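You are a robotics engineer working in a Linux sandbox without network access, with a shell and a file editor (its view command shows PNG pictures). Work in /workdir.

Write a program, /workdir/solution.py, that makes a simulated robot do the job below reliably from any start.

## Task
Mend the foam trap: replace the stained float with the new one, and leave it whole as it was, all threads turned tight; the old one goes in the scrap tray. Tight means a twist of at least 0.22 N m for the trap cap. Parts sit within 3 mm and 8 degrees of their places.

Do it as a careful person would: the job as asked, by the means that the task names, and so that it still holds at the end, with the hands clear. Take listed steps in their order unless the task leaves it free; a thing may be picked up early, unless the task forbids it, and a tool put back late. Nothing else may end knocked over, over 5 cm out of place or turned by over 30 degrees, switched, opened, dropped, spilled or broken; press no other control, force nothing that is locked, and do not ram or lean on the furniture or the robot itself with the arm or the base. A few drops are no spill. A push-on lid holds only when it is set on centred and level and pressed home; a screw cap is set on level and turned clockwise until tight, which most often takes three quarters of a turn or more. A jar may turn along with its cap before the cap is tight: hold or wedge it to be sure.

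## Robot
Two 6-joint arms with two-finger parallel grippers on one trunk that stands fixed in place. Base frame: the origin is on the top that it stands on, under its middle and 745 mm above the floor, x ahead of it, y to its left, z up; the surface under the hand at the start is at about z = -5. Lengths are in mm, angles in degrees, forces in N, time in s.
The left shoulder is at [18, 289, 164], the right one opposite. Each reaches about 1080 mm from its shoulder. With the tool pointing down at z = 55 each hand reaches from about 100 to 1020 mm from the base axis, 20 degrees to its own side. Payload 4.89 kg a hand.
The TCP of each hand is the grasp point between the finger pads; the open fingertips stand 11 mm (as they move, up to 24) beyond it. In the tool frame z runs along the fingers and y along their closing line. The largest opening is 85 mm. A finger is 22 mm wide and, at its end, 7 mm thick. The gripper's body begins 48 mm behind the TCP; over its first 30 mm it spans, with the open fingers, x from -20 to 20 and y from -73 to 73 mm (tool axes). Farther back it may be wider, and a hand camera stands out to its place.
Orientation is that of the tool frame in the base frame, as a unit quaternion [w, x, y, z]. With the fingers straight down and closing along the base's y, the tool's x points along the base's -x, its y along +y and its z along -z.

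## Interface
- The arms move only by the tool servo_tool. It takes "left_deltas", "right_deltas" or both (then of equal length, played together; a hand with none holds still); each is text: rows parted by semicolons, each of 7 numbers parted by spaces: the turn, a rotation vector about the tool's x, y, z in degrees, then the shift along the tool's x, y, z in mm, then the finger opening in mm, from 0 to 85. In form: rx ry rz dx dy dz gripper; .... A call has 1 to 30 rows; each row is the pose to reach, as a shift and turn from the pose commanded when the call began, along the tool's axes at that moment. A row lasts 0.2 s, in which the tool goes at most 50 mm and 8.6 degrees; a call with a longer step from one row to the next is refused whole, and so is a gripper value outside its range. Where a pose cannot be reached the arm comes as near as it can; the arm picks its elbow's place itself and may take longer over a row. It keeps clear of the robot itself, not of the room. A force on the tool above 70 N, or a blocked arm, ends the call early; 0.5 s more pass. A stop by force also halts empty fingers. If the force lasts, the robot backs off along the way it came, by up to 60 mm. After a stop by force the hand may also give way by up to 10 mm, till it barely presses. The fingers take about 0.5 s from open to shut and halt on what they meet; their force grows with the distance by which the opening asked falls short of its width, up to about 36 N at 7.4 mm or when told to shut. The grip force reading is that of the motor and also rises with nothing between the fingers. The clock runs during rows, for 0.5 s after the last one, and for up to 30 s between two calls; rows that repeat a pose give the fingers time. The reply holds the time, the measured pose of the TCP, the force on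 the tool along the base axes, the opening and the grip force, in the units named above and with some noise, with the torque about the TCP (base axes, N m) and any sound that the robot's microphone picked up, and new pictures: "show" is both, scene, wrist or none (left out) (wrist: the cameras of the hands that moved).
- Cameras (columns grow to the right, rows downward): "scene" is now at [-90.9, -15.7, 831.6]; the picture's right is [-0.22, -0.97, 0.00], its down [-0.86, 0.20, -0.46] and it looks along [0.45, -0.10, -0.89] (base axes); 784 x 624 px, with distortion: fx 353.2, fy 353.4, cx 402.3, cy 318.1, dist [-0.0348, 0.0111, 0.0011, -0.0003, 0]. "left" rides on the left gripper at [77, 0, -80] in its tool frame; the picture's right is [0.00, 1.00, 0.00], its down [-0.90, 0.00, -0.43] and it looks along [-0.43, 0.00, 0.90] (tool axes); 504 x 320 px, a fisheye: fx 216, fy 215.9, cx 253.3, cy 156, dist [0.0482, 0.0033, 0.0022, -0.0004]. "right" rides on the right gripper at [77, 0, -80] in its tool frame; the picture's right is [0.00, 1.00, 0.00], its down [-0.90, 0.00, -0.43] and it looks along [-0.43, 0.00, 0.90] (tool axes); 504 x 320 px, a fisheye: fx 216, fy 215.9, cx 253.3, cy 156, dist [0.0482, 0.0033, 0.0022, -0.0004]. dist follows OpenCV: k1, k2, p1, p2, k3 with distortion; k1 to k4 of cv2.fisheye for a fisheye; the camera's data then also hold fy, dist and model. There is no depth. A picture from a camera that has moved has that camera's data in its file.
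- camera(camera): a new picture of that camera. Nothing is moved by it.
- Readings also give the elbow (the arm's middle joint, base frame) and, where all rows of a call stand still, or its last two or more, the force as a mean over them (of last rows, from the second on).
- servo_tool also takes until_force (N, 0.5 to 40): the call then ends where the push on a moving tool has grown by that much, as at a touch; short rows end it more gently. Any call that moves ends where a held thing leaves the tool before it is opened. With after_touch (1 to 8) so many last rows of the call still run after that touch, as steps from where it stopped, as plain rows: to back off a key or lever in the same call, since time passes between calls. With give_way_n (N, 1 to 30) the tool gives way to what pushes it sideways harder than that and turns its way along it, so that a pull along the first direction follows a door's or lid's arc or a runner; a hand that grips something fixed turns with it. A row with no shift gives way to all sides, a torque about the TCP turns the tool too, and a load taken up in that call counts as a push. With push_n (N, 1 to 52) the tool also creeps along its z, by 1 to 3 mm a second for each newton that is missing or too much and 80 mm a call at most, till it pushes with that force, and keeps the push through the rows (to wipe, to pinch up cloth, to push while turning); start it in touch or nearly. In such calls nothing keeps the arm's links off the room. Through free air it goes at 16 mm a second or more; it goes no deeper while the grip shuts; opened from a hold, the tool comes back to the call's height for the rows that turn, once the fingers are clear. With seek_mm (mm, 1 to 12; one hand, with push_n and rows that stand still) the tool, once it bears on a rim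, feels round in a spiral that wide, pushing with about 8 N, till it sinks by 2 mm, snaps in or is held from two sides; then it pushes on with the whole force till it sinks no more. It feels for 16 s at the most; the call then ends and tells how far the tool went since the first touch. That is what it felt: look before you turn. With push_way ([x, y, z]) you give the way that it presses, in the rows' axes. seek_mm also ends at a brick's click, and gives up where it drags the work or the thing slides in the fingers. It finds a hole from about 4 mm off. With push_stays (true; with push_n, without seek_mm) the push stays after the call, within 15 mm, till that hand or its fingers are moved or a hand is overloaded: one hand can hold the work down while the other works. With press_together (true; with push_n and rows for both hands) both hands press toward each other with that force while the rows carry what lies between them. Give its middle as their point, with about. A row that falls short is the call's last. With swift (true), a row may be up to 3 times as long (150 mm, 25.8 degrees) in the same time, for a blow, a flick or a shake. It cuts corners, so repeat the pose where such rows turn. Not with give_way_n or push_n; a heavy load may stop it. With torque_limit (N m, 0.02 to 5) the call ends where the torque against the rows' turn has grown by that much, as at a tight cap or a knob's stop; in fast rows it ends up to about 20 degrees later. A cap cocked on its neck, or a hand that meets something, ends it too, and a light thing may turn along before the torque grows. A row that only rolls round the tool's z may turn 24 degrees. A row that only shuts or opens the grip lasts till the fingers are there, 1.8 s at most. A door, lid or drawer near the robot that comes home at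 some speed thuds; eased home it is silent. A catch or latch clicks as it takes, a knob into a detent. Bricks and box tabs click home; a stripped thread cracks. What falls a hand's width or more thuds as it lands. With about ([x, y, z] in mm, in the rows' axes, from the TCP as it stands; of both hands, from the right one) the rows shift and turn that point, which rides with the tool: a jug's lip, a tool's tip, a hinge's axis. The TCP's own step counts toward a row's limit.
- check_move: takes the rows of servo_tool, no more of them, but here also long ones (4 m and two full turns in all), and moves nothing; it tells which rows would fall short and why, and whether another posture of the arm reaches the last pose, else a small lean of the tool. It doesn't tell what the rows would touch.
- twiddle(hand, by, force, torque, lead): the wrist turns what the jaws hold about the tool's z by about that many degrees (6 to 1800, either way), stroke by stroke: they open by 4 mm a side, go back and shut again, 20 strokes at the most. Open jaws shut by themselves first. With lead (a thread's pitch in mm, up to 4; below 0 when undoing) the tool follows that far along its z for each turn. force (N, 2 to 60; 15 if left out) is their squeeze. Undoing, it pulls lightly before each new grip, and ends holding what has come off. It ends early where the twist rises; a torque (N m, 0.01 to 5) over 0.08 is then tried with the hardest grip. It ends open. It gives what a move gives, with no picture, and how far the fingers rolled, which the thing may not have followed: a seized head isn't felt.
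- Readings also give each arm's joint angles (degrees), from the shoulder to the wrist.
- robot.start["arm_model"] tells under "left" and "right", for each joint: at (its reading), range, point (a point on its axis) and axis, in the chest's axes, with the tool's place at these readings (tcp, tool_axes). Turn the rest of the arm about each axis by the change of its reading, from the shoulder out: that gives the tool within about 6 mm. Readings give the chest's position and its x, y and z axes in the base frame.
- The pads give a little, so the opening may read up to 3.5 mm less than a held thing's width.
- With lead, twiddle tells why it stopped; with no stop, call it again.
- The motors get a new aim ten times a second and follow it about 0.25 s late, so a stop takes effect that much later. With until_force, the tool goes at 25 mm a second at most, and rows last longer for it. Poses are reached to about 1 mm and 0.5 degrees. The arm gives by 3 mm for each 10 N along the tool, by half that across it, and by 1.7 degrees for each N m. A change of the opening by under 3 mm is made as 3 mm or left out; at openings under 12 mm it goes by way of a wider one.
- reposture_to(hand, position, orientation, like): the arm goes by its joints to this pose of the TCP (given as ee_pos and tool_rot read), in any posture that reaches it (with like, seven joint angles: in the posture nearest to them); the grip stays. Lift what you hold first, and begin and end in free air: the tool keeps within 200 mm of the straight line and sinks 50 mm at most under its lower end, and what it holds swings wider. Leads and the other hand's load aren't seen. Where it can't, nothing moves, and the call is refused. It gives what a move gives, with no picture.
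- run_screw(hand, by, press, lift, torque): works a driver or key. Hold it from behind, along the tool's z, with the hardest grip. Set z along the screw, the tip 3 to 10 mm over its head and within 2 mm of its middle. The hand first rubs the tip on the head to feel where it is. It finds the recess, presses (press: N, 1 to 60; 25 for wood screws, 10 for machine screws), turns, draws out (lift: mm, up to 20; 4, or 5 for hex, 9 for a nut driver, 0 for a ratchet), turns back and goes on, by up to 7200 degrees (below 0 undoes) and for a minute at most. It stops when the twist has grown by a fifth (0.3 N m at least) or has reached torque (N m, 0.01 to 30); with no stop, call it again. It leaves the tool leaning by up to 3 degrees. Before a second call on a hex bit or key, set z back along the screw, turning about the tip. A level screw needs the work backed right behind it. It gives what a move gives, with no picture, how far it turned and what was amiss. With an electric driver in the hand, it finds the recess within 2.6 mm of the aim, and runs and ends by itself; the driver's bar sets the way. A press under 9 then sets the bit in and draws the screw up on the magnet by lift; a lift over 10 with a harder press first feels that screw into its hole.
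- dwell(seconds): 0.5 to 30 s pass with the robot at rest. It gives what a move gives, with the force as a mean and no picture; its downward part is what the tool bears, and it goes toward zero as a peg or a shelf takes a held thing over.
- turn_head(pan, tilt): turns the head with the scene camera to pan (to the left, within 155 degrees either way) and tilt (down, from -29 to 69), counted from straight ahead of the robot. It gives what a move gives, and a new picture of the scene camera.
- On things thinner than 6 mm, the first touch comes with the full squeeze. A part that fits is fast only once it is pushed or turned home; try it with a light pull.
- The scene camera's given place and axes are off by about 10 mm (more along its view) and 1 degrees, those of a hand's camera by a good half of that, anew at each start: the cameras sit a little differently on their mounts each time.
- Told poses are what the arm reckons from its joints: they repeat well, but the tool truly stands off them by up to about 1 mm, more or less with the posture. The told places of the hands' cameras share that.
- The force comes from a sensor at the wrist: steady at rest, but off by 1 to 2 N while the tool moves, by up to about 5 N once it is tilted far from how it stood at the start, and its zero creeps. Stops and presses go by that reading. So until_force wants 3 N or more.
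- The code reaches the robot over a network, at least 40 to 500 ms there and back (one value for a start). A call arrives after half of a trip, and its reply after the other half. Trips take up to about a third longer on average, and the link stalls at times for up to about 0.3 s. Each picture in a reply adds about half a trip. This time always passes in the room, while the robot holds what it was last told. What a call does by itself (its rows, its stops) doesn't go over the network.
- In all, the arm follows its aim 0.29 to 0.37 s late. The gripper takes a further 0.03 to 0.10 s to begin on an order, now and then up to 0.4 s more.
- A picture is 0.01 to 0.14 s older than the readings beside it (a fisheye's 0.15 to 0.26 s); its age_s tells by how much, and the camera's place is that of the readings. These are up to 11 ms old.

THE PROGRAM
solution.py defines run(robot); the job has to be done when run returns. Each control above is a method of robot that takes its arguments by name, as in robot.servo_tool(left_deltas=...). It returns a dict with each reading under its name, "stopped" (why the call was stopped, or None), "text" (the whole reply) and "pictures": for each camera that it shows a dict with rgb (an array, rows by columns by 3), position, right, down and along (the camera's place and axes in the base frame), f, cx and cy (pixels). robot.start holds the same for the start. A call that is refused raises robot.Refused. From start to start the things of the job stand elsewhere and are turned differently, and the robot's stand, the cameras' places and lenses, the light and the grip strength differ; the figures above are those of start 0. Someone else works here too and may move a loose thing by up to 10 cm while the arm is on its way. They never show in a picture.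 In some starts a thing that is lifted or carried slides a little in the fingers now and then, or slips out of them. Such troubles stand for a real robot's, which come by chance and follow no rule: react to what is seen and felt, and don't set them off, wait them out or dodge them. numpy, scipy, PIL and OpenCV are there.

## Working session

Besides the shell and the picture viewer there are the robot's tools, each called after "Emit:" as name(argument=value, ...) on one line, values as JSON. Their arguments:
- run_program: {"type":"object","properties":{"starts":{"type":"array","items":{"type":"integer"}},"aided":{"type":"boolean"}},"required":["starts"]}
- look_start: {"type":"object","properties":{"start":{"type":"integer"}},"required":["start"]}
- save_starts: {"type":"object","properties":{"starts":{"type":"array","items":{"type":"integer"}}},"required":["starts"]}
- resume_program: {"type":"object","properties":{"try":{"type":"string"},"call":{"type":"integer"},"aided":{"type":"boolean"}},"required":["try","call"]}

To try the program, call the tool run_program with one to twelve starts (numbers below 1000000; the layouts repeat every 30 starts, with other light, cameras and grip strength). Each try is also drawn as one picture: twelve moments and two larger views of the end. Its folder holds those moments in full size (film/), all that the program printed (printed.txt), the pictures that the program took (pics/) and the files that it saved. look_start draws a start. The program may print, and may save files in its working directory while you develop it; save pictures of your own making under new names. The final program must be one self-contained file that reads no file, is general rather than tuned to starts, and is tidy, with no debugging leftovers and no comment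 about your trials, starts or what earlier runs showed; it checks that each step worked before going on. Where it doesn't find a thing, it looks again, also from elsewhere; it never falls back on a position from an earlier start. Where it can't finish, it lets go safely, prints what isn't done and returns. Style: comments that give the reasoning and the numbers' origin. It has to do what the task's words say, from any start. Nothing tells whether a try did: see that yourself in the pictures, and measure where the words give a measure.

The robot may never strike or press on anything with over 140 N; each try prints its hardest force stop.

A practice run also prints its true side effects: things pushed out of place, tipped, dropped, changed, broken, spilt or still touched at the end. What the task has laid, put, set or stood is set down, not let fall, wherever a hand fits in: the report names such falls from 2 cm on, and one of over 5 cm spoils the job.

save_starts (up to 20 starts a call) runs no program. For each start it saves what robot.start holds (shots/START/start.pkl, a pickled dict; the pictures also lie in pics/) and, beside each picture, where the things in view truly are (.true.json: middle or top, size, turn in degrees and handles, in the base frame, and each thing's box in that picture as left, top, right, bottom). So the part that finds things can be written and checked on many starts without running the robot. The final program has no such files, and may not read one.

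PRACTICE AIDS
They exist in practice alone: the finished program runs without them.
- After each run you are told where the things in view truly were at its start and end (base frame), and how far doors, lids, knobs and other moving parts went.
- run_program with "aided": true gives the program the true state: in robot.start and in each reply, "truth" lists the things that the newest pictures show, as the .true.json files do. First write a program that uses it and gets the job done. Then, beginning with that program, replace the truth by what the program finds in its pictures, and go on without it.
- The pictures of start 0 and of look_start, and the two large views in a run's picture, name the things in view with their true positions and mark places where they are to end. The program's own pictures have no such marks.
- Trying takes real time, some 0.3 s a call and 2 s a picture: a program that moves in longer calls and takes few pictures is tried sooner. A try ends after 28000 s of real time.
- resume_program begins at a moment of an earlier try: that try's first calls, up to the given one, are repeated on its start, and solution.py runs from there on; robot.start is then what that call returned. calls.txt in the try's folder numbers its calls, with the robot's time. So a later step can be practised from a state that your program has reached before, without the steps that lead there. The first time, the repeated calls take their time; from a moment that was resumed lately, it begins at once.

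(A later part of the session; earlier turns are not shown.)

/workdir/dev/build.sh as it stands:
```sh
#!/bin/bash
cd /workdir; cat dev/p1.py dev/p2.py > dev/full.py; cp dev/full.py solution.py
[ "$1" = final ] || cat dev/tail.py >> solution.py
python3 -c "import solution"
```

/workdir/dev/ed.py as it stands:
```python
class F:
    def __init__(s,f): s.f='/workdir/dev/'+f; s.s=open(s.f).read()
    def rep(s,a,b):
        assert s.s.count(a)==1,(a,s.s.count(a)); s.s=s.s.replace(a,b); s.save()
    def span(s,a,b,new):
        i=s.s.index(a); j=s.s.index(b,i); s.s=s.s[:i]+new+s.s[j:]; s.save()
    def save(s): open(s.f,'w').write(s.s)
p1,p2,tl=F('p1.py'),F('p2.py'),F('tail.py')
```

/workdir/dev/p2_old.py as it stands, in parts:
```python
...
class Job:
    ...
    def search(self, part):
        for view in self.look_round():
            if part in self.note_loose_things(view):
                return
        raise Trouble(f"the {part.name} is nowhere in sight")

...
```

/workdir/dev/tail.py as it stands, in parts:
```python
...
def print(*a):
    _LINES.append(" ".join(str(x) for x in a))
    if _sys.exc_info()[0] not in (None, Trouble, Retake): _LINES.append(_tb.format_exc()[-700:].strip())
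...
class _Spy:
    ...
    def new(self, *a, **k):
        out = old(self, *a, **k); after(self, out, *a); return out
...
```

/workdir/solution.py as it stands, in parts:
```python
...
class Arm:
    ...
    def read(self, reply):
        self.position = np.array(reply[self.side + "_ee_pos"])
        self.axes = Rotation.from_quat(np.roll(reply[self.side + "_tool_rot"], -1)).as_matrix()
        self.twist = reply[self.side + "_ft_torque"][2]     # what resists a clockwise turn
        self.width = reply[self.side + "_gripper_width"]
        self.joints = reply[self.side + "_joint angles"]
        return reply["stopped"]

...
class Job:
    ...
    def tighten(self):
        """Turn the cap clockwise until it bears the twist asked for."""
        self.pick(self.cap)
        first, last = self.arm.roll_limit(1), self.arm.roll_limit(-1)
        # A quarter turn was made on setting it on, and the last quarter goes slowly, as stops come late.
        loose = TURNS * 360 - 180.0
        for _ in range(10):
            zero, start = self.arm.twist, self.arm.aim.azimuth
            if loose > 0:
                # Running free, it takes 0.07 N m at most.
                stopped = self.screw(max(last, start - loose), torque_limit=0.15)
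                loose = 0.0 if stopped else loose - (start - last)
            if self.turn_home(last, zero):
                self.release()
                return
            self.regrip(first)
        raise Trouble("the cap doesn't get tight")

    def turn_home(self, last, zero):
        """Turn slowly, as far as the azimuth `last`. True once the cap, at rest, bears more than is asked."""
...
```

Emit:
run_program(starts=[1,2,3,6,8,9], aided=true)

```text
start 1: the program ran to its end; ended at 714 s after 373 calls; force stops 0; side effects: none; picture: runs/051_start1/film.png
truly, at the start (base frame, mm): new float middle [104.0, 90.0, 13.0], turned 140.0 degrees; sight tube middle [234.0, 43.0, 81.0], turned -96.0 degrees; trap cap middle [234.0, 43.0, 136.0], turned -96.0 degrees; stained float middle [234.0, 43.0, 62.0], turned -96.0 degrees; scrap tray top [228.0, -123.0, 0.0], turned -97.0 degrees; leaflet middle [480.0, 101.0, 129.0], turned -103.0 degrees
truly, at the end (base frame, mm): new float middle [235.0, 43.0, 62.0], turned -46.0 degrees; sight tube middle [234.0, 43.0, 81.0], turned -77.0 degrees; trap cap middle [234.0, 43.0, 136.0], turned 156.0 degrees; stained float middle [227.0, -126.0, 17.0], turned -95.0 degrees; scrap tray top [228.0, -123.0, 0.0], turned -97.0 degrees; scrap tray middle [228.0, -123.0, 7.0], turned -97.0 degrees; leaflet middle [480.0, 101.0, 129.0], turned -103.0 degrees
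The new float has slipped out of the fingers.
The trap is whole and tight with the new float in it; the stained one is in the tray.

start 2: the program ran to its end; ended at 689 s after 352 calls; force stops 0; side effects: none; picture: runs/051_start2/film.png
truly, at the start (base frame, mm): new float middle [315.0, 117.0, 16.0], turned -174.0 degrees; sight tube middle [175.0, 91.0, 85.0], turned -87.0 degrees; trap cap middle [175.0, 91.0, 139.0], turned -87.0 degrees; stained float middle [175.0, 91.0, 65.0], turned -87.0 degrees; scrap tray top [118.0, -142.0, 4.0], turned -63.0 degrees; leaflet middle [494.0, 184.0, 132.0], turned -82.0 degrees
truly, at the end (base frame, mm): new float middle [176.0, 90.0, 65.0], turned -178.0 degrees; sight tube middle [175.0, 91.0, 85.0], turned -88.0 degrees; trap cap middle [175.0, 91.0, 139.0], turned 164.0 degrees; stained float middle [117.0, -150.0, 20.0], turned -87.0 degrees; scrap tray top [118.0, -142.0, 4.0], turned -63.0 degrees; scrap tray middle [118.0, -142.0, 11.0], turned -63.0 degrees
The trap is whole and tight with the new float in it; the stained one is in the tray.

start 3: the program ran to its end; ended at 780 s after 386 calls; force stops 0; side effects: none; picture: runs/051_start3/film.png
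truly, at the start (base frame, mm): new float middle [355.0, 5.0, 9.0], turned -48.0 degrees; sight tube middle [258.0, -25.0, 78.0], turned -92.0 degrees; trap cap middle [258.0, -25.0, 132.0], turned -92.0 degrees; stained float middle [258.0, -25.0, 58.0], turned -92.0 degrees; scrap tray top [272.0, -210.0, -3.0], turned -127.0 degrees; leaflet middle [553.0, -16.0, 126.0], turned -106.0 degrees; beer line spares box middle [650.0, -510.0, 38.0], turned -85.0 degrees
truly, at the end (base frame, mm): new float middle [259.0, -24.0, 58.0], turned -47.0 degrees; sight tube middle [258.0, -26.0, 78.0], turned -106.0 degrees; trap cap middle [258.0, -25.0, 132.0], turned 157.0 degrees; stained float middle [269.0, -215.0, 13.0], turned -92.0 degrees; scrap tray top [272.0, -210.0, -3.0], turned -127.0 degrees; scrap tray middle [272.0, -210.0, 4.0], turned -127.0 degrees; leaflet middle [553.0, -16.0, 126.0], turned -106.0 degrees
The trap is whole and tight with the new float in it; the stained one is in the tray.

start 6: the program ran to its end; ended at 729 s after 430 calls; force stops 0; side effects: none; picture: runs/051_start6/film.png
truly, at the start (base frame, mm): new float middle [288.0, 117.0, 8.0], turned 90.0 degrees; sight tube middle [198.0, 0.0, 76.0], turned -92.0 degrees; trap cap middle [198.0, 0.0, 131.0], turned -92.0 degrees; stained float middle [198.0, 0.0, 57.0], turned -92.0 degrees; scrap tray top [131.0, -174.0, -5.0], turned -80.0 degrees; leaflet middle [526.0, 9.0, 124.0], turned -106.0 degrees; beer line spares box middle [595.0, -481.0, 36.0], turned -85.0 degrees
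truly, at the end (base frame, mm): new float middle [197.0, 1.0, 57.0], turned 91.0 degrees; sight tube middle [198.0, 0.0, 76.0], turned -92.0 degrees; trap cap middle [198.0, 0.0, 131.0], turned 174.0 degrees; stained float middle [127.0, -179.0, 12.0], turned -121.0 degrees; scrap tray top [131.0, -174.0, -5.0], turned -80.0 degrees; scrap tray middle [131.0, -174.0, 2.0], turned -80.0 degrees
The trap is whole and tight with the new float in it; the stained one is in the tray.

start 8: the program ran to its end; ended at 631 s after 306 calls; force stops 0; side effects: none; picture: runs/051_start8/film.png
truly, at the start (base frame, mm): new float middle [109.0, -91.0, 10.0], turned -93.0 degrees; sight tube middle [262.0, 42.0, 79.0], turned -92.0 degrees; trap cap middle [262.0, 42.0, 133.0], turned -92.0 degrees; stained float middle [262.0, 42.0, 59.0], turned -92.0 degrees; scrap tray top [364.0, -100.0, -2.0], turned -99.0 degrees; leaflet middle [597.0, 82.0, 127.0], turned -80.0 degrees; beer line spares box middle [657.0, -441.0, 39.0], turned -85.0 degrees
truly, at the end (base frame, mm): new float middle [262.0, 42.0, 59.0], turned -76.0 degrees; sight tube middle [262.0, 42.0, 79.0], turned -102.0 degrees; trap cap middle [262.0, 42.0, 133.0], turned 148.0 degrees; stained float middle [369.0, -96.0, 14.0], turned -95.0 degrees; scrap tray top [364.0, -100.0, -2.0], turned -99.0 degrees; scrap tray middle [364.0, -100.0, 5.0], turned -99.0 degrees; leaflet middle [597.0, 82.0, 127.0], turned -80.0 degrees
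The tube has slipped out of the fingers.
The trap is whole and tight with the new float in it; the stained one is in the tray.

start 9: the program ran to its end; ended at 723 s after 359 calls; force stops 0; side effects: none; picture: runs/051_start9/film.png
truly, at the start (base frame, mm): new float middle [125.0, -134.0, 13.0], turned -32.0 degrees; sight tube middle [265.0, 17.0, 82.0], turned -94.0 degrees; trap cap middle [265.0, 17.0, 136.0], turned -94.0 degrees; stained float middle [265.0, 17.0, 62.0], turned -94.0 degrees; scrap tray top [323.0, -230.0, 1.0], turned -73.0 degrees; leaflet middle [567.0, 65.0, 129.0], turned -87.0 degrees; beer line spares box middle [640.0, -481.0, 42.0], turned -87.0 degrees; scrap tray middle [323.0, -230.0, 8.0], turned -73.0 degrees
truly, at the end (base frame, mm): new float middle [265.0, 15.0, 62.0], turned -30.0 degrees; sight tube middle [265.0, 16.0, 82.0], turned -82.0 degrees; trap cap middle [265.0, 17.0, 136.0], turned 163.0 degrees; stained float middle [319.0, -233.0, 17.0], turned -93.0 degrees; scrap tray top [323.0, -230.0, 1.0], turned -73.0 degrees; scrap tray middle [323.0, -230.0, 8.0], turned -73.0 degrees; leaflet middle [567.0, 65.0, 129.0], turned -87.0 degrees
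The tube has slipped out of the fingers.
The trap is whole and tight with the new float in it; the stained one is in the tray.
```

```bash
cd /workdir && python3 - <<'EOF'
import re
for s in (1,2,3,6,8,9):
    out=[]; on=False
    for l in open(f'runs/051_start{s}/log.txt'):
        l=re.sub(' +',' ',l)
        if 'HARNESS' in l: on=True; out.append('\n  '+l.split('slide ')[1].strip()+':')
        elif not on: continue
        elif m:=re.search(r'land (\w)\w+ over (\S+)',l): out.append(m[1]+m[2].split('.')[0])
        elif m:=re.search(r'slid ([1-9]\S+)',l): out.append('slid'+m[1]+('U' if 'UNSQ' in l else ''))
        elif 'left the tool' in l: out.append('SLIP'+re.search(r'tool (\[.*?\])',l)[1])
        elif 'found' in l: out.append('M' if ' M ' in l else 'aside')
    print(s,' '.join(out))
EOF
```

```text
1 
  new float [ 2.3 0.6 16.8]: SLIP[194.8, 60.4, 157.5] aside T4 aside slid2.2 T0 M 
  tube [-3. 5.1 25.2]: slid17.9U T15 M 
  cap [ 1.9 -1.1 10.1]: slid12.2 T-1 M aside
2 
  new float [ 1.7 -1.7 13.9]: T13 M 
  tube [-3.5 6.1 25.8]: F34 F34 slid21.2U F5 T6 aside T-0 M 
  cap [ 2.1 -2.1 11.4]: slid14.6 F7 T-3 M aside
3 
  new float [ 1.2 -2.1 14.8]: F86 T15 M 
  tube [ 4.2 -2.4 23. ]: slid26.6U F5 T-3 aside T-0 M 
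  cap [-3.1 1.8 10.5]: slid7.0 F14 F14 F14 F12 F14 F14 F14 F14 F14 F14 T3 M aside
6 
  new float [-0. -2.5 15.2]: T14 M 
  tube [ 7.2 -1.9 23.7]: slid29.1U T3 M 
  cap [-2. 3.4 9.8]: slid5.6 F14 F15 F15 F13 F14 F15 F15 F14 F15 F15 F5 F5 F10 F15 F15 F15 F15 slid1.5 F4 T4 aside T0 M aside
8 
  new float [ 0.6 2.3 15. ]: F104 F104 F52 T15 M 
  tube [ 3.4 -6. 21.6]: slid31.4U T3 M 
  cap [ 2.2 -1.3 9.6]: slid12.3 T-1 M aside
9 
  new float [-1.4 1.4 14.7]: T10 M 
  tube [ 6.1 -6.1 26.7]: SLIP[318.3, -29.9, 176.7] aside T0 aside T-0 M 
  cap [-2.3 1.3 11.8]: slid8.8 F13 F13 F13 T3 M aside
```

```bash
cd /workdir && dev/build.sh final && cp solution.py dev/final_v2.py && wc -l solution.py && grep -nEi "truth|open\(|pickle|harness|practice|debug|start [0-9]|trial" solution.py; python3 -m pyflakes solution.py 2>&1 | head -3; python3 - <<'EOF'
import re
s=open('/workdir/solution.py').read()
for n in set(re.findall(r'def (\w+)',s))|set(re.findall(r'\b([A-Z][A-Z_]{2,})\b',s)):
    if len(re.findall(r'\b'+n+r'\b',s))<2: print('unused?',n)
EOF
md5sum solution.py
```

```text
1452 solution.py
python3.13: No module named pyflakes
d9e96798556ab4f6dc2f9efda6e44ffb  solution.py
```

Emit:
run_program(starts=[149,150,151,152,153,154,155,156,157,158,159,160])

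```text
start 149: the program ran to its end; ended at 589 s after 287 calls; force stops 0; side effects: none; picture: runs/052_start149/film.png
truly, at the start (base frame, mm): new float middle [323.0, 116.0, 7.0], turned 101.0 degrees; sight tube middle [281.0, -10.0, 76.0], turned -91.0 degrees; trap cap middle [281.0, -10.0, 130.0], turned -91.0 degrees; stained float middle [281.0, -10.0, 56.0], turned -91.0 degrees; scrap tray top [261.0, -168.0, -5.0], turned -110.0 degrees; leaflet middle [622.0, -29.0, 124.0], turned -90.0 degrees; scrap tray middle [261.0, -168.0, 2.0], turned -110.0 degrees; beer line spares box middle [680.0, -490.0, 36.0], turned -84.0 degrees
truly, at the end (base frame, mm): new float middle [281.0, -10.0, 56.0], turned 42.0 degrees; sight tube middle [281.0, -10.0, 76.0], turned -91.0 degrees; trap cap middle [281.0, -10.0, 130.0], turned 146.0 degrees; stained float middle [263.0, -170.0, 11.0], turned -91.0 degrees; scrap tray top [261.0, -168.0, -5.0], turned -110.0 degrees; scrap tray middle [261.0, -168.0, 2.0], turned -110.0 degrees; leaflet middle [622.0, -29.0, 124.0], turned -90.0 degrees
The trap is whole and tight with the new float in it; the stained one is in the tray.

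start 150: the program ran to its end; ended at 536 s after 296 calls; force stops 0; side effects: none; picture: runs/052_start150/film.png
truly, at the start (base frame, mm): new float middle [195.0, 242.0, 11.0], turned -46.0 degrees; sight tube middle [184.0, -26.0, 80.0], turned -83.0 degrees; trap cap middle [184.0, -26.0, 134.0], turned -83.0 degrees; stained float middle [184.0, -26.0, 60.0], turned -83.0 degrees; scrap tray top [99.0, -216.0, -1.0], turned -98.0 degrees; leaflet middle [538.0, -47.0, 127.0], turned -82.0 degrees; beer line spares box middle [645.0, -446.0, 40.0], turned -76.0 degrees
truly, at the end (base frame, mm): new float middle [184.0, -26.0, 60.0], turned -45.0 degrees; sight tube middle [185.0, -27.0, 80.0], turned -84.0 degrees; trap cap middle [184.0, -26.0, 134.0], turned 153.0 degrees; stained float middle [95.0, -222.0, 15.0], turned -84.0 degrees; scrap tray top [99.0, -216.0, -1.0], turned -98.0 degrees; scrap tray middle [99.0, -216.0, 6.0], turned -98.0 degrees
The trap is whole and tight with the new float in it; the stained one is in the tray.

start 151: the program ran to its end; ended at 523 s after 277 calls; force stops 0; side effects: none; picture: runs/052_start151/film.png
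truly, at the start (base frame, mm): new float middle [104.0, 90.0, 10.0], turned 140.0 degrees; sight tube middle [234.0, 43.0, 78.0], turned -96.0 degrees; trap cap middle [234.0, 43.0, 133.0], turned -96.0 degrees; stained float middle [234.0, 43.0, 59.0], turned -96.0 degrees; scrap tray top [228.0, -123.0, -3.0], turned -97.0 degrees; leaflet middle [480.0, 101.0, 126.0], turned -103.0 degrees; beer line spares box middle [596.0, -464.0, 38.0], turned -89.0 degrees
truly, at the end (base frame, mm): new float middle [233.0, 43.0, 59.0], turned 140.0 degrees; sight tube middle [234.0, 43.0, 78.0], turned -79.0 degrees; trap cap middle [234.0, 43.0, 133.0], turned 155.0 degrees; stained float middle [226.0, -126.0, 14.0], turned -95.0 degrees; scrap tray top [228.0, -123.0, -3.0], turned -97.0 degrees; scrap tray middle [228.0, -123.0, 4.0], turned -97.0 degrees; leaflet middle [480.0, 101.0, 126.0], turned -103.0 degrees
The trap is whole and tight with the new float in it; the stained one is in the tray.

start 152: the program ran to its end; ended at 667 s after 332 calls; force stops 0; side effects: none; picture: runs/052_start152/film.png
truly, at the start (base frame, mm): new float middle [315.0, 117.0, 14.0], turned -174.0 degrees; sight tube middle [175.0, 91.0, 83.0], turned -87.0 degrees; trap cap middle [175.0, 91.0, 137.0], turned -87.0 degrees; stained float middle [175.0, 91.0, 63.0], turned -87.0 degrees; scrap tray top [118.0, -142.0, 2.0], turned -63.0 degrees; leaflet middle [494.0, 184.0, 130.0], turned -82.0 degrees
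truly, at the end (base frame, mm): new float middle [175.0, 91.0, 63.0], turned -175.0 degrees; sight tube middle [175.0, 91.0, 83.0], turned -90.0 degrees; trap cap middle [175.0, 91.0, 137.0], turned 166.0 degrees; stained float middle [117.0, -150.0, 18.0], turned -88.0 degrees; scrap tray top [118.0, -142.0, 2.0], turned -63.0 degrees; scrap tray middle [118.0, -142.0, 9.0], turned -63.0 degrees
The tube has slid too far in the fingers.
The trap is whole and tight with the new float in it; the stained one is in the tray.

start 153: the program ran to its end; ended at 553 s after 322 calls; force stops 0; side effects: none; picture: runs/052_start153/film.png
truly, at the start (base frame, mm): new float middle [355.0, 5.0, 13.0], turned -48.0 degrees; sight tube middle [258.0, -25.0, 82.0], turned -92.0 degrees; trap cap middle [258.0, -25.0, 136.0], turned -92.0 degrees; stained float middle [258.0, -25.0, 62.0], turned -92.0 degrees; scrap tray top [272.0, -210.0, 1.0], turned -127.0 degrees; leaflet middle [553.0, -16.0, 129.0], turned -106.0 degrees; beer line spares box middle [650.0, -510.0, 42.0], turned -85.0 degrees
truly, at the end (base frame, mm): new float middle [258.0, -24.0, 62.0], turned -47.0 degrees; sight tube middle [259.0, -26.0, 82.0], turned -113.0 degrees; trap cap middle [258.0, -25.0, 136.0], turned 147.0 degrees; stained float middle [270.0, -212.0, 17.0], turned -92.0 degrees; scrap tray top [272.0, -210.0, 1.0], turned -127.0 degrees; scrap tray middle [272.0, -210.0, 8.0], turned -127.0 degrees; leaflet middle [553.0, -16.0, 129.0], turned -106.0 degrees
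The cap has slipped out of the fingers.
The cap has slipped out of the fingers.
The trap is whole and tight with the new float in it; the stained one is in the tray.

start 154: the program ran to its end; ended at 582 s after 292 calls; force stops 0; side effects: none; picture: runs/052_start154/film.png
truly, at the start (base frame, mm): new float middle [320.0, 106.0, 8.0], turned 71.0 degrees; sight tube middle [220.0, 92.0, 77.0], turned -88.0 degrees; trap cap middle [220.0, 92.0, 131.0], turned -88.0 degrees; stained float middle [220.0, 92.0, 57.0], turned -88.0 degrees; scrap tray top [281.0, -117.0, -4.0], turned -63.0 degrees; leaflet middle [488.0, -26.0, 124.0], turned -91.0 degrees; beer line spares box middle [644.0, -366.0, 37.0], turned -81.0 degrees; scrap tray middle [281.0, -117.0, 3.0], turned -63.0 degrees
truly, at the end (base frame, mm): new float middle [221.0, 92.0, 57.0], turned 71.0 degrees; sight tube middle [220.0, 91.0, 77.0], turned -103.0 degrees; trap cap middle [220.0, 92.0, 131.0], turned 161.0 degrees; stained float middle [281.0, -126.0, 12.0], turned -119.0 degrees; scrap tray top [281.0, -117.0, -4.0], turned -63.0 degrees; scrap tray middle [281.0, -117.0, 3.0], turned -63.0 degrees; leaflet middle [488.0, -26.0, 124.0], turned -91.0 degrees
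The trap is whole and tight with the new float in it; the stained one is in the tray.

start 155: the program ran to its end; ended at 628 s after 299 calls; force stops 0; side effects: none; picture: runs/052_start155/film.png
truly, at the start (base frame, mm): new float middle [194.0, 23.0, 8.0], turned -8.0 degrees; sight tube middle [296.0, 20.0, 77.0], turned -92.0 degrees; trap cap middle [296.0, 20.0, 131.0], turned -92.0 degrees; stained float middle [296.0, 20.0, 57.0], turned -92.0 degrees; scrap tray top [282.0, -250.0, -4.0], turned -82.0 degrees; beer line spares box middle [693.0, -461.0, 37.0], turned -85.0 degrees; leaflet middle [613.0, -93.0, 124.0], turned -89.0 degrees
truly, at the end (base frame, mm): new float middle [295.0, 20.0, 57.0], turned 7.0 degrees; sight tube middle [296.0, 19.0, 77.0], turned -95.0 degrees; trap cap middle [296.0, 20.0, 131.0], turned 131.0 degrees; stained float middle [279.0, -252.0, 12.0], turned -91.0 degrees; scrap tray top [282.0, -250.0, -4.0], turned -82.0 degrees; scrap tray middle [282.0, -250.0, 3.0], turned -82.0 degrees; leaflet middle [613.0, -93.0, 124.0], turned -89.0 degrees
The cap has slipped out of the fingers.
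The trap is whole and tight with the new float in it; the stained one is in the tray.

start 156: the program ran to its end; ended at 564 s after 309 calls; force stops 0; side effects: none; picture: runs/052_start156/film.png
truly, at the start (base frame, mm): new float middle [288.0, 117.0, 8.0], turned 90.0 degrees; sight tube middle [198.0, 0.0, 77.0], turned -92.0 degrees; trap cap middle [198.0, 0.0, 131.0], turned -92.0 degrees; stained float middle [198.0, 0.0, 57.0], turned -92.0 degrees; scrap tray top [131.0, -174.0, -4.0], turned -80.0 degrees; leaflet middle [526.0, 9.0, 124.0], turned -106.0 degrees; beer line spares box middle [595.0, -481.0, 37.0], turned -85.0 degrees
truly, at the end (base frame, mm): new float middle [198.0, 0.0, 57.0], turned 91.0 degrees; sight tube middle [198.0, 0.0, 77.0], turned -92.0 degrees; trap cap middle [198.0, 0.0, 131.0], turned 159.0 degrees; stained float middle [132.0, -176.0, 12.0], turned 33.0 degrees; scrap tray top [131.0, -176.0, -4.0], turned -80.0 degrees; scrap tray middle [131.0, -176.0, 3.0], turned -80.0 degrees
The stained float has slipped out of the fingers.
The trap is whole and tight with the new float in it; the stained one is in the tray.

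start 157: the program ran to its end; ended at 547 s after 295 calls; force stops 0; side effects: none; picture: runs/052_start157/film.png
truly, at the start (base frame, mm): new float middle [368.0, 185.0, 16.0], turned 122.0 degrees; sight tube middle [211.0, 94.0, 85.0], turned -86.0 degrees; trap cap middle [211.0, 94.0, 139.0], turned -86.0 degrees; stained float middle [211.0, 94.0, 65.0], turned -86.0 degrees; scrap tray top [273.0, -123.0, 4.0], turned -78.0 degrees; leaflet middle [513.0, 187.0, 132.0], turned -84.0 degrees; scrap tray middle [273.0, -123.0, 11.0], turned -78.0 degrees
truly, at the end (base frame, mm): new float middle [210.0, 94.0, 65.0], turned -179.0 degrees; sight tube middle [210.0, 94.0, 85.0], turned -86.0 degrees; trap cap middle [211.0, 94.0, 139.0], turned 155.0 degrees; stained float middle [270.0, -132.0, 20.0], turned -86.0 degrees; scrap tray top [273.0, -123.0, 4.0], turned -78.0 degrees; scrap tray middle [273.0, -123.0, 11.0], turned -78.0 degrees; leaflet middle [513.0, 187.0, 132.0], turned -84.0 degrees
The trap is whole and tight with the new float in it; the stained one is in the tray.

start 158: the program ran to its end; ended at 594 s after 278 calls; force stops 0; side effects: none; picture: runs/052_start158/film.png
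truly, at the start (base frame, mm): new float middle [109.0, -91.0, 10.0], turned -93.0 degrees; sight tube middle [262.0, 42.0, 78.0], turned -92.0 degrees; trap cap middle [262.0, 42.0, 133.0], turned -92.0 degrees; stained float middle [262.0, 42.0, 59.0], turned -92.0 degrees; scrap tray top [364.0, -100.0, -3.0], turned -99.0 degrees; leaflet middle [597.0, 82.0, 126.0], turned -80.0 degrees; beer line spares box middle [657.0, -441.0, 38.0], turned -85.0 degrees; scrap tray middle [364.0, -100.0, 4.0], turned -99.0 degrees
truly, at the end (base frame, mm): new float middle [261.0, 41.0, 59.0], turned -77.0 degrees; sight tube middle [262.0, 42.0, 78.0], turned -92.0 degrees; trap cap middle [262.0, 42.0, 133.0], turned 161.0 degrees; stained float middle [367.0, -98.0, 14.0], turned -92.0 degrees; scrap tray top [364.0, -100.0, -3.0], turned -99.0 degrees; scrap tray middle [364.0, -100.0, 4.0], turned -99.0 degrees; leaflet middle [597.0, 82.0, 126.0], turned -80.0 degrees
The trap is whole and tight with the new float in it; the stained one is in the tray.

start 159: the program ran to its end; ended at 773 s after 405 calls; force stops 0; side effects: none; picture: runs/052_start159/film.png
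truly, at the start (base frame, mm): new float middle [125.0, -134.0, 9.0], turned -32.0 degrees; sight tube middle [265.0, 17.0, 77.0], turned -94.0 degrees; trap cap middle [265.0, 17.0, 132.0], turned -94.0 degrees; stained float middle [265.0, 17.0, 58.0], turned -94.0 degrees; scrap tray top [323.0, -230.0, -4.0], turned -73.0 degrees; leaflet middle [567.0, 65.0, 125.0], turned -87.0 degrees; beer line spares box middle [640.0, -481.0, 37.0], turned -87.0 degrees
truly, at the end (base frame, mm): new float middle [265.0, 16.0, 58.0], turned -31.0 degrees; sight tube middle [264.0, 17.0, 77.0], turned -139.0 degrees; trap cap middle [265.0, 17.0, 132.0], turned 161.0 degrees; stained float middle [319.0, -232.0, 13.0], turned -91.0 degrees; scrap tray top [323.0, -230.0, -4.0], turned -73.0 degrees; scrap tray middle [323.0, -230.0, 3.0], turned -73.0 degrees; leaflet middle [567.0, 65.0, 125.0], turned -87.0 degrees
The tube has slipped out of the fingers.
The trap is whole and tight with the new float in it; the stained one is in the tray.

start 160: the program ran to its end; ended at 591 s after 315 calls; force stops 0; side effects: none; picture: runs/052_start160/film.png
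truly, at the start (base frame, mm): new float middle [323.0, 220.0, 14.0], turned -12.0 degrees; sight tube middle [283.0, -30.0, 82.0], turned -93.0 degrees; trap cap middle [283.0, -30.0, 137.0], turned -93.0 degrees; stained float middle [283.0, -30.0, 63.0], turned -93.0 degrees; scrap tray top [348.0, -198.0, 1.0], turned -63.0 degrees; leaflet middle [573.0, -134.0, 130.0], turned -87.0 degrees; beer line spares box middle [670.0, -519.0, 42.0], turned -86.0 degrees
truly, at the end (base frame, mm): new float middle [283.0, -30.0, 63.0], turned -27.0 degrees; sight tube middle [284.0, -30.0, 82.0], turned -93.0 degrees; trap cap middle [283.0, -30.0, 137.0], turned 85.0 degrees; stained float middle [342.0, -202.0, 18.0], turned -93.0 degrees; scrap tray top [348.0, -198.0, 1.0], turned -63.0 degrees; scrap tray middle [348.0, -198.0, 8.0], turned -63.0 degrees; leaflet middle [573.0, -134.0, 130.0], turned -87.0 degrees
The trap is whole and tight with the new float in it; the stained one is in the tray.
```

```bash
cd /workdir && ls runs/052_start160/pics | grep png | tr '\n' ' ' | cut -c1-900; echo; tail -32 runs/052_start160/calls.txt | tr '\n' ';' | cut -c1-1500; python3 - <<'EOF'
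from PIL import Image, ImageDraw
import glob
fs=sorted(glob.glob('/workdir/runs/052_start160/pics/*left.png'))[-15:]
W=Image.new('RGB',(5*302,3*192))
for i,f in enumerate(fs):
    im=Image.open(f).resize((302,192)); ImageDraw.Draw(im).text((3,3),f.split('/')[-1],fill='yellow'); W.paste(im,(302*(i%5),192*(i//5)))
W.save('/tmp/z.png')
EOF
```

```text
000_left.png 000_right.png 000_scene.png 005_scene.png 009_left.png 012_left.png 016_left.png 019_left.png 023_left.png 026_left.png 030_left.png 033_left.png 037_left.png 040_left.png 105_left.png 111_left.png 118_left.png 131_left.png 140_left.png 147_left.png 161_left.png 170_left.png 177_left.png 181_left.png 186_left.png 193_left.png 197_left.png 210_left.png 213_left.png 217_left.png 221_left.png 225_left.png 229_left.png 242_left.png 246_left.png 250_left.png 258_left.png 263_left.png 266_left.png 270_left.png 274_left.png 281_left.png 285_left.png 295_left.png 298_left.png 352_left.png 355_left.png 359_left.png 

284 514.4 s servo_tool;285 519.8 s servo_tool;286 521.2 s servo_tool;287 522.7 s servo_tool;288 528.1 s servo_tool;289 533.0 s servo_tool;290 534.2 s servo_tool;291 535.4 s servo_tool;292 536.6 s servo_tool;293 538.2 s servo_tool;294 542.1 s servo_tool;295 547.5 s servo_tool;296 552.9 s servo_tool;297 558.3 s servo_tool;298 563.6 s servo_tool;299 569.0 s servo_tool;300 573.3 s servo_tool;301 574.4 s servo_tool;302 575.6 s servo_tool;303 576.8 s servo_tool;304 578.0 s servo_tool;305 579.5 s servo_tool;306 579.7 s check_move;307 581.5 s servo_tool;308 581.6 s camera;309 581.8 s check_move;310 586.0 s servo_tool;311 586.1 s camera;312 586.4 s check_move;313 589.4 s servo_tool;314 589.5 s camera;315 591.4 s servo_tool;
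```

View /tmp/z.png

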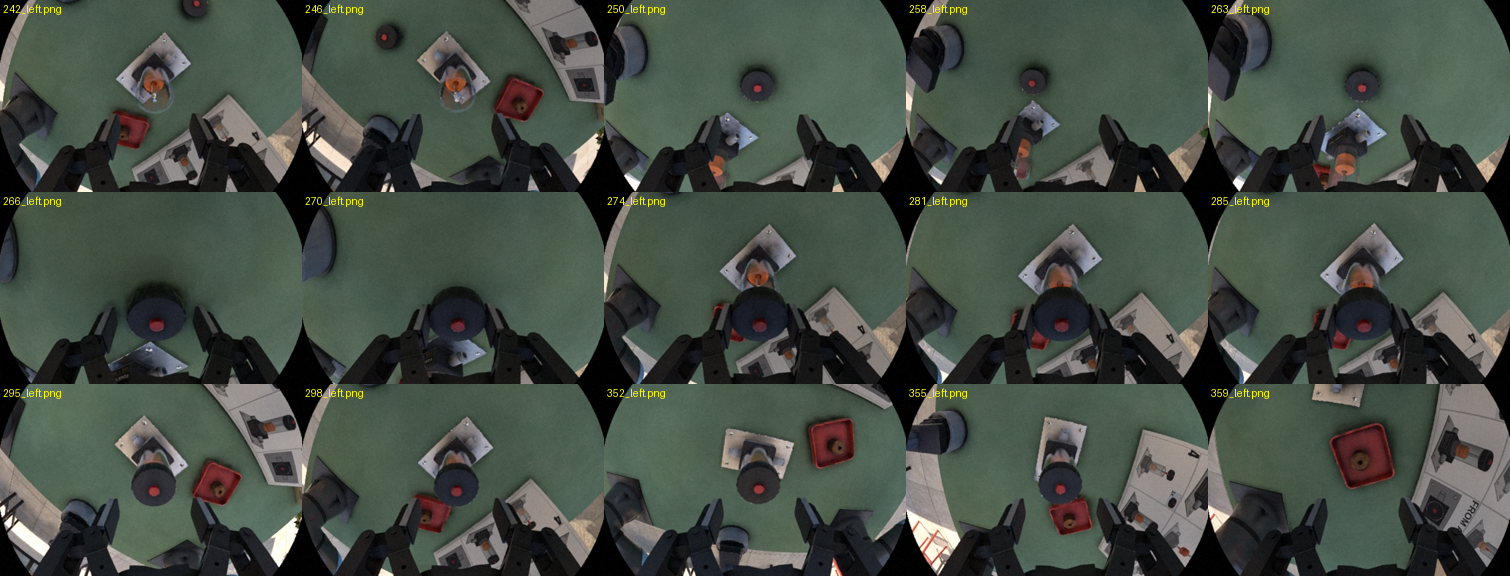

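```bash
cd /workdir && cat > /tmp/e.py <<'EOF'
exec(open('/workdir/dev/ed.py').read())
p2.rep('''            if self.turn_home(last, zero):
''','''            if self.turn_home(last, zero):
                print(f"The cap bears a twist of {self.arm.twist - zero:.2f} N m.")
''')
EOF
python3 /tmp/e.py && dev/build.sh final && cp solution.py dev/final_v3.py && awk 'length>120' solution.py; md5sum solution.py
```

```text
b0f61a5d0f0d9a050a47384fe441e136  solution.py
```

Emit:
run_program(starts=[161,162,163,164,165,166,167,168,169,170,171,172])

```text
start 161: the program ran to its end; ended at 542 s after 290 calls; force stops 0; side effects: none; picture: runs/053_start161/film.png
truly, at the start (base frame, mm): new float middle [137.0, 129.0, 15.0], turned 145.0 degrees; sight tube middle [222.0, -56.0, 84.0], turned -94.0 degrees; trap cap middle [222.0, -56.0, 138.0], turned -94.0 degrees; stained float middle [222.0, -56.0, 64.0], turned -94.0 degrees; scrap tray top [180.0, -295.0, 3.0], turned -117.0 degrees; beer line spares box middle [598.0, -553.0, 44.0], turned -87.0 degrees; leaflet middle [524.0, -34.0, 131.0], turned -76.0 degrees
truly, at the end (base frame, mm): new float middle [221.0, -56.0, 64.0], turned 146.0 degrees; sight tube middle [221.0, -57.0, 84.0], turned -94.0 degrees; trap cap middle [222.0, -56.0, 138.0], turned 172.0 degrees; stained float middle [179.0, -295.0, 19.0], turned -33.0 degrees; scrap tray top [180.0, -295.0, 3.0], turned -117.0 degrees; scrap tray middle [180.0, -295.0, 10.0], turned -117.0 degrees
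The cap bears a twist of 0.38 N m.
The trap is whole and tight with the new float in it; the stained one is in the tray.

start 162: the program ran to its end; ended at 541 s after 312 calls; force stops 0; side effects: none; picture: runs/053_start162/film.png
truly, at the start (base frame, mm): new float middle [181.0, 0.0, 14.0], turned 34.0 degrees; sight tube middle [259.0, 14.0, 82.0], turned -91.0 degrees; trap cap middle [259.0, 14.0, 137.0], turned -91.0 degrees; stained float middle [259.0, 14.0, 63.0], turned -91.0 degrees; scrap tray top [272.0, -178.0, 1.0], turned -80.0 degrees; leaflet middle [565.0, 65.0, 130.0], turned -80.0 degrees; beer line spares box middle [657.0, -465.0, 42.0], turned -84.0 degrees
truly, at the end (base frame, mm): new float middle [259.0, 15.0, 63.0], turned 49.0 degrees; sight tube middle [259.0, 14.0, 82.0], turned -92.0 degrees; trap cap middle [259.0, 14.0, 137.0], turned 154.0 degrees; stained float middle [270.0, -180.0, 18.0], turned -91.0 degrees; scrap tray top [272.0, -178.0, 1.0], turned -80.0 degrees; scrap tray middle [272.0, -178.0, 8.0], turned -80.0 degrees; leaflet middle [565.0, 65.0, 130.0], turned -80.0 degrees
The cap bears a twist of 0.39 N m.
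The trap is whole and tight with the new float in it; the stained one is in the tray.

start 163: the program ran to its end; ended at 620 s after 363 calls; force stops 0; side effects: none; picture: runs/053_start163/film.png
truly, at the start (base frame, mm): new float middle [387.0, -80.0, 12.0], turned 29.0 degrees; sight tube middle [284.0, 20.0, 80.0], turned -88.0 degrees; trap cap middle [284.0, 20.0, 135.0], turned -88.0 degrees; stained float middle [284.0, 20.0, 61.0], turned -88.0 degrees; scrap tray top [357.0, -195.0, -1.0], turned -101.0 degrees; beer line spares box middle [708.0, -438.0, 40.0], turned -81.0 degrees; leaflet middle [616.0, -44.0, 128.0], turned -101.0 degrees
truly, at the end (base frame, mm): new float middle [285.0, 20.0, 61.0], turned 20.0 degrees; sight tube middle [284.0, 19.0, 80.0], turned -79.0 degrees; trap cap middle [284.0, 20.0, 135.0], turned 20.0 degrees; stained float middle [358.0, -195.0, 16.0], turned -85.0 degrees; scrap tray top [357.0, -195.0, -1.0], turned -101.0 degrees; scrap tray middle [357.0, -195.0, 6.0], turned -101.0 degrees; leaflet middle [616.0, -44.0, 128.0], turned -101.0 degrees
The cap has slipped out of the fingers.
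The cap bears a twist of 0.39 N m.
The trap is whole and tight with the new float in it; the stained one is in the tray.

start 164: the program ran to its end; ended at 545 s after 289 calls; force stops 0; side effects: none; picture: runs/053_start164/film.png
truly, at the start (base frame, mm): new float middle [130.0, 158.0, 12.0], turned -111.0 degrees; sight tube middle [150.0, 17.0, 80.0], turned -84.0 degrees; trap cap middle [150.0, 17.0, 135.0], turned -84.0 degrees; stained float middle [150.0, 17.0, 61.0], turned -84.0 degrees; scrap tray top [165.0, -133.0, -1.0], turned -83.0 degrees; leaflet middle [377.0, 213.0, 71.0], turned -49.0 degrees; beer line spares box middle [604.0, -411.0, 40.0], turned -77.0 degrees
truly, at the end (base frame, mm): new float middle [149.0, 17.0, 61.0], turned -112.0 degrees; sight tube middle [150.0, 16.0, 80.0], turned -84.0 degrees; trap cap middle [150.0, 17.0, 135.0], turned 151.0 degrees; stained float middle [161.0, -141.0, 16.0], turned -84.0 degrees; scrap tray top [165.0, -133.0, -1.0], turned -83.0 degrees; scrap tray middle [165.0, -133.0, 6.0], turned -83.0 degrees; leaflet middle [407.0, 219.0, 71.0], turned -54.0 degrees
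The cap bears a twist of 0.35 N m.
The trap is whole and tight with the new float in it; the stained one is in the tray.

start 165: the program ran to its end; ended at 598 s after 310 calls; force stops 0; side effects: none; picture: runs/053_start165/film.png
truly, at the start (base frame, mm): new float middle [241.0, -83.0, 15.0], turned 135.0 degrees; sight tube middle [178.0, 74.0, 84.0], turned -95.0 degrees; trap cap middle [178.0, 74.0, 138.0], turned -95.0 degrees; stained float middle [178.0, 74.0, 64.0], turned -95.0 degrees; scrap tray top [118.0, -176.0, 3.0], turned -119.0 degrees; leaflet middle [428.0, 83.0, 131.0], turned -87.0 degrees; beer line spares box middle [545.0, -430.0, 44.0], turned -88.0 degrees
truly, at the end (base frame, mm): new float middle [178.0, 73.0, 64.0], turned 135.0 degrees; sight tube middle [178.0, 73.0, 84.0], turned -141.0 degrees; trap cap middle [178.0, 74.0, 138.0], turned 141.0 degrees; stained float middle [120.0, -179.0, 19.0], turned -154.0 degrees; scrap tray top [118.0, -176.0, 3.0], turned -119.0 degrees; scrap tray middle [118.0, -176.0, 10.0], turned -119.0 degrees
The tube has slipped out of the fingers.
The cap bears a twist of 0.41 N m.
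The trap is whole and tight with the new float in it; the stained one is in the tray.

start 166: the program ran to its end; ended at 639 s after 311 calls; force stops 0; side effects: none; picture: runs/053_start166/film.png
truly, at the start (base frame, mm): new float middle [114.0, 84.0, 12.0], turned 30.0 degrees; sight tube middle [205.0, -19.0, 80.0], turned -96.0 degrees; trap cap middle [205.0, -19.0, 135.0], turned -96.0 degrees; stained float middle [205.0, -19.0, 61.0], turned -96.0 degrees; scrap tray top [190.0, -202.0, -1.0], turned -114.0 degrees; leaflet middle [451.0, -153.0, 128.0], turned -84.0 degrees; beer line spares box middle [568.0, -527.0, 40.0], turned -89.0 degrees
truly, at the end (base frame, mm): new float middle [205.0, -19.0, 61.0], turned 30.0 degrees; sight tube middle [205.0, -19.0, 80.0], turned -115.0 degrees; trap cap middle [205.0, -19.0, 135.0], turned 162.0 degrees; stained float middle [192.0, -202.0, 16.0], turned -96.0 degrees; scrap tray top [190.0, -202.0, -1.0], turned -114.0 degrees; scrap tray middle [190.0, -202.0, 6.0], turned -114.0 degrees; leaflet middle [451.0, -153.0, 128.0], turned -84.0 degrees
The cap has slipped out of the fingers.
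The cap bears a twist of 0.39 N m.
The trap is whole and tight with the new float in it; the stained one is in the tray.

start 167: the program ran to its end; ended at 554 s after 271 calls; force stops 0; side effects: none; picture: runs/053_start167/film.png
truly, at the start (base frame, mm): new float middle [279.0, 182.0, 12.0], turned -113.0 degrees; sight tube middle [250.0, -56.0, 80.0], turned -96.0 degrees; trap cap middle [250.0, -56.0, 135.0], turned -96.0 degrees; stained float middle [250.0, -56.0, 61.0], turned -96.0 degrees; scrap tray top [117.0, -228.0, -1.0], turned -65.0 degrees; beer line spares box middle [606.0, -568.0, 40.0], turned -89.0 degrees; leaflet middle [480.0, -205.0, 128.0], turned -95.0 degrees
truly, at the end (base frame, mm): new float middle [250.0, -57.0, 61.0], turned -174.0 degrees; sight tube middle [251.0, -57.0, 80.0], turned -80.0 degrees; trap cap middle [250.0, -56.0, 135.0], turned 138.0 degrees; stained float middle [115.0, -233.0, 16.0], turned -111.0 degrees; scrap tray top [117.0, -228.0, -1.0], turned -65.0 degrees; scrap tray middle [117.0, -228.0, 6.0], turned -65.0 degrees; leaflet middle [480.0, -205.0, 128.0], turned -95.0 degrees
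The cap bears a twist of 0.57 N m.
The trap is whole and tight with the new float in it; the stained one is in the tray.

start 168: the program ran to its end; ended at 572 s after 279 calls; force stops 0; side effects: none; picture: runs/053_start168/film.png
truly, at the start (base frame, mm): new float middle [302.0, 88.0, 16.0], turned 147.0 degrees; sight tube middle [186.0, 127.0, 85.0], turned -86.0 degrees; trap cap middle [186.0, 127.0, 139.0], turned -86.0 degrees; stained float middle [186.0, 127.0, 65.0], turned -86.0 degrees; scrap tray top [238.0, -112.0, 4.0], turned -101.0 degrees; leaflet middle [457.0, 124.0, 133.0], turned -88.0 degrees; beer line spares box middle [626.0, -315.0, 45.0], turned -79.0 degrees
truly, at the end (base frame, mm): new float middle [185.0, 126.0, 65.0], turned 147.0 degrees; sight tube middle [186.0, 126.0, 85.0], turned -87.0 degrees; trap cap middle [186.0, 127.0, 139.0], turned -40.0 degrees; stained float middle [240.0, -117.0, 20.0], turned -132.0 degrees; scrap tray top [238.0, -112.0, 4.0], turned -101.0 degrees; scrap tray middle [238.0, -112.0, 11.0], turned -101.0 degrees; leaflet middle [457.0, 124.0, 133.0], turned -88.0 degrees
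The cap has slipped out of the fingers.
The cap bears a twist of 0.49 N m.
The trap is whole and tight with the new float in it; the stained one is in the tray.

start 169: the program ran to its end; ended at 641 s after 277 calls; force stops 0; side effects: none; picture: runs/053_start169/film.png
truly, at the start (base frame, mm): new float middle [332.0, 256.0, 11.0], turned -39.0 degrees; sight tube middle [262.0, 150.0, 79.0], turned -85.0 degrees; trap cap middle [262.0, 150.0, 134.0], turned -85.0 degrees; stained float middle [262.0, 150.0, 60.0], turned -85.0 degrees; scrap tray top [191.0, -47.0, -2.0], turned -111.0 degrees; leaflet middle [504.0, 271.0, 127.0], turned -88.0 degrees
truly, at the end (base frame, mm): new float middle [261.0, 150.0, 60.0], turned -39.0 degrees; sight tube middle [262.0, 149.0, 79.0], turned -86.0 degrees; trap cap middle [262.0, 150.0, 134.0], turned -161.0 degrees; stained float middle [184.0, -55.0, 15.0], turned -85.0 degrees; scrap tray top [191.0, -47.0, -2.0], turned -111.0 degrees; scrap tray middle [191.0, -47.0, 5.0], turned -111.0 degrees
The cap has slipped out of the fingers.
The cap bears a twist of 0.44 N m.
The trap is whole and tight with the new float in it; the stained one is in the tray.

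start 170: the program ran to its end; ended at 593 s after 270 calls; force stops 0; side effects: none; picture: runs/053_start170/film.png
truly, at the start (base frame, mm): new float middle [250.0, 74.0, 14.0], turned -132.0 degrees; sight tube middle [179.0, 29.0, 82.0], turned -88.0 degrees; trap cap middle [179.0, 29.0, 137.0], turned -88.0 degrees; stained float middle [179.0, 29.0, 63.0], turned -88.0 degrees; scrap tray top [140.0, -165.0, 1.0], turned -108.0 degrees; beer line spares box middle [606.0, -425.0, 42.0], turned -81.0 degrees; leaflet middle [453.0, -41.0, 130.0], turned -83.0 degrees
truly, at the end (base frame, mm): new float middle [179.0, 29.0, 63.0], turned 167.0 degrees; sight tube middle [179.0, 29.0, 82.0], turned -88.0 degrees; trap cap middle [179.0, 29.0, 137.0], turned 163.0 degrees; stained float middle [136.0, -166.0, 18.0], turned -88.0 degrees; scrap tray top [140.0, -165.0, 1.0], turned -108.0 degrees; scrap tray middle [140.0, -165.0, 8.0], turned -108.0 degrees; leaflet middle [453.0, -41.0, 130.0], turned -83.0 degrees
The cap bears a twist of 0.33 N m.
The trap is whole and tight with the new float in it; the stained one is in the tray.

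start 171: the program ran to its end; ended at 566 s after 306 calls; force stops 0; side effects: none; picture: runs/053_start171/film.png
truly, at the start (base frame, mm): new float middle [251.0, 166.0, 8.0], turned 20.0 degrees; sight tube middle [232.0, 32.0, 76.0], turned -92.0 degrees; trap cap middle [232.0, 32.0, 131.0], turned -92.0 degrees; stained float middle [232.0, 32.0, 57.0], turned -92.0 degrees; scrap tray top [243.0, -227.0, -5.0], turned -71.0 degrees; leaflet middle [481.0, -35.0, 124.0], turned -84.0 degrees; beer line spares box middle [622.0, -455.0, 36.0], turned -85.0 degrees; scrap tray middle [243.0, -227.0, 2.0], turned -71.0 degrees
truly, at the end (base frame, mm): new float middle [233.0, 31.0, 57.0], turned 15.0 degrees; sight tube middle [232.0, 31.0, 76.0], turned -106.0 degrees; trap cap middle [232.0, 32.0, 131.0], turned 157.0 degrees; stained float middle [240.0, -234.0, 12.0], turned -107.0 degrees; scrap tray top [243.0, -227.0, -5.0], turned -71.0 degrees; scrap tray middle [243.0, -227.0, 2.0], turned -71.0 degrees; leaflet middle [481.0, -35.0, 124.0], turned -84.0 degrees
The cap bears a twist of 0.44 N m.
The trap is whole and tight with the new float in it; the stained one is in the tray.

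start 172: the program ran to its end; ended at 519 s after 280 calls; force stops 0; side effects: none; picture: runs/053_start172/film.png
truly, at the start (base frame, mm): new float middle [204.0, 224.0, 14.0], turned -103.0 degrees; sight tube middle [254.0, 50.0, 82.0], turned -84.0 degrees; trap cap middle [254.0, 50.0, 137.0], turned -84.0 degrees; stained float middle [254.0, 50.0, 63.0], turned -84.0 degrees; scrap tray top [280.0, -178.0, 1.0], turned -75.0 degrees; leaflet middle [507.0, 82.0, 130.0], turned -98.0 degrees
truly, at the end (base frame, mm): new float middle [253.0, 50.0, 63.0], turned -104.0 degrees; sight tube middle [254.0, 49.0, 82.0], turned -83.0 degrees; trap cap middle [254.0, 50.0, 137.0], turned 151.0 degrees; stained float middle [281.0, -182.0, 18.0], turned -83.0 degrees; scrap tray top [280.0, -178.0, 1.0], turned -75.0 degrees; scrap tray middle [280.0, -178.0, 8.0], turned -75.0 degrees; leaflet middle [507.0, 82.0, 130.0], turned -98.0 degrees
The cap bears a twist of 0.53 N m.
The trap is whole and tight with the new float in it; the stained one is in the tray.
```

```bash
cd /workdir && md5sum solution.py dev/final_v3.py && wc -l solution.py && python3 -m py_compile solution.py && grep -nE "open\(|truth|pickle|imwrite|\.save\(|np\.load|start [0-9]+" solution.py | head; ls | head -30
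```

```text
b0f61a5d0f0d9a050a47384fe441e136  solution.py
b0f61a5d0f0d9a050a47384fe441e136  dev/final_v3.py
1453 solution.py
__pycache__
dev
pics
runs
shots
solution.py
start0
```

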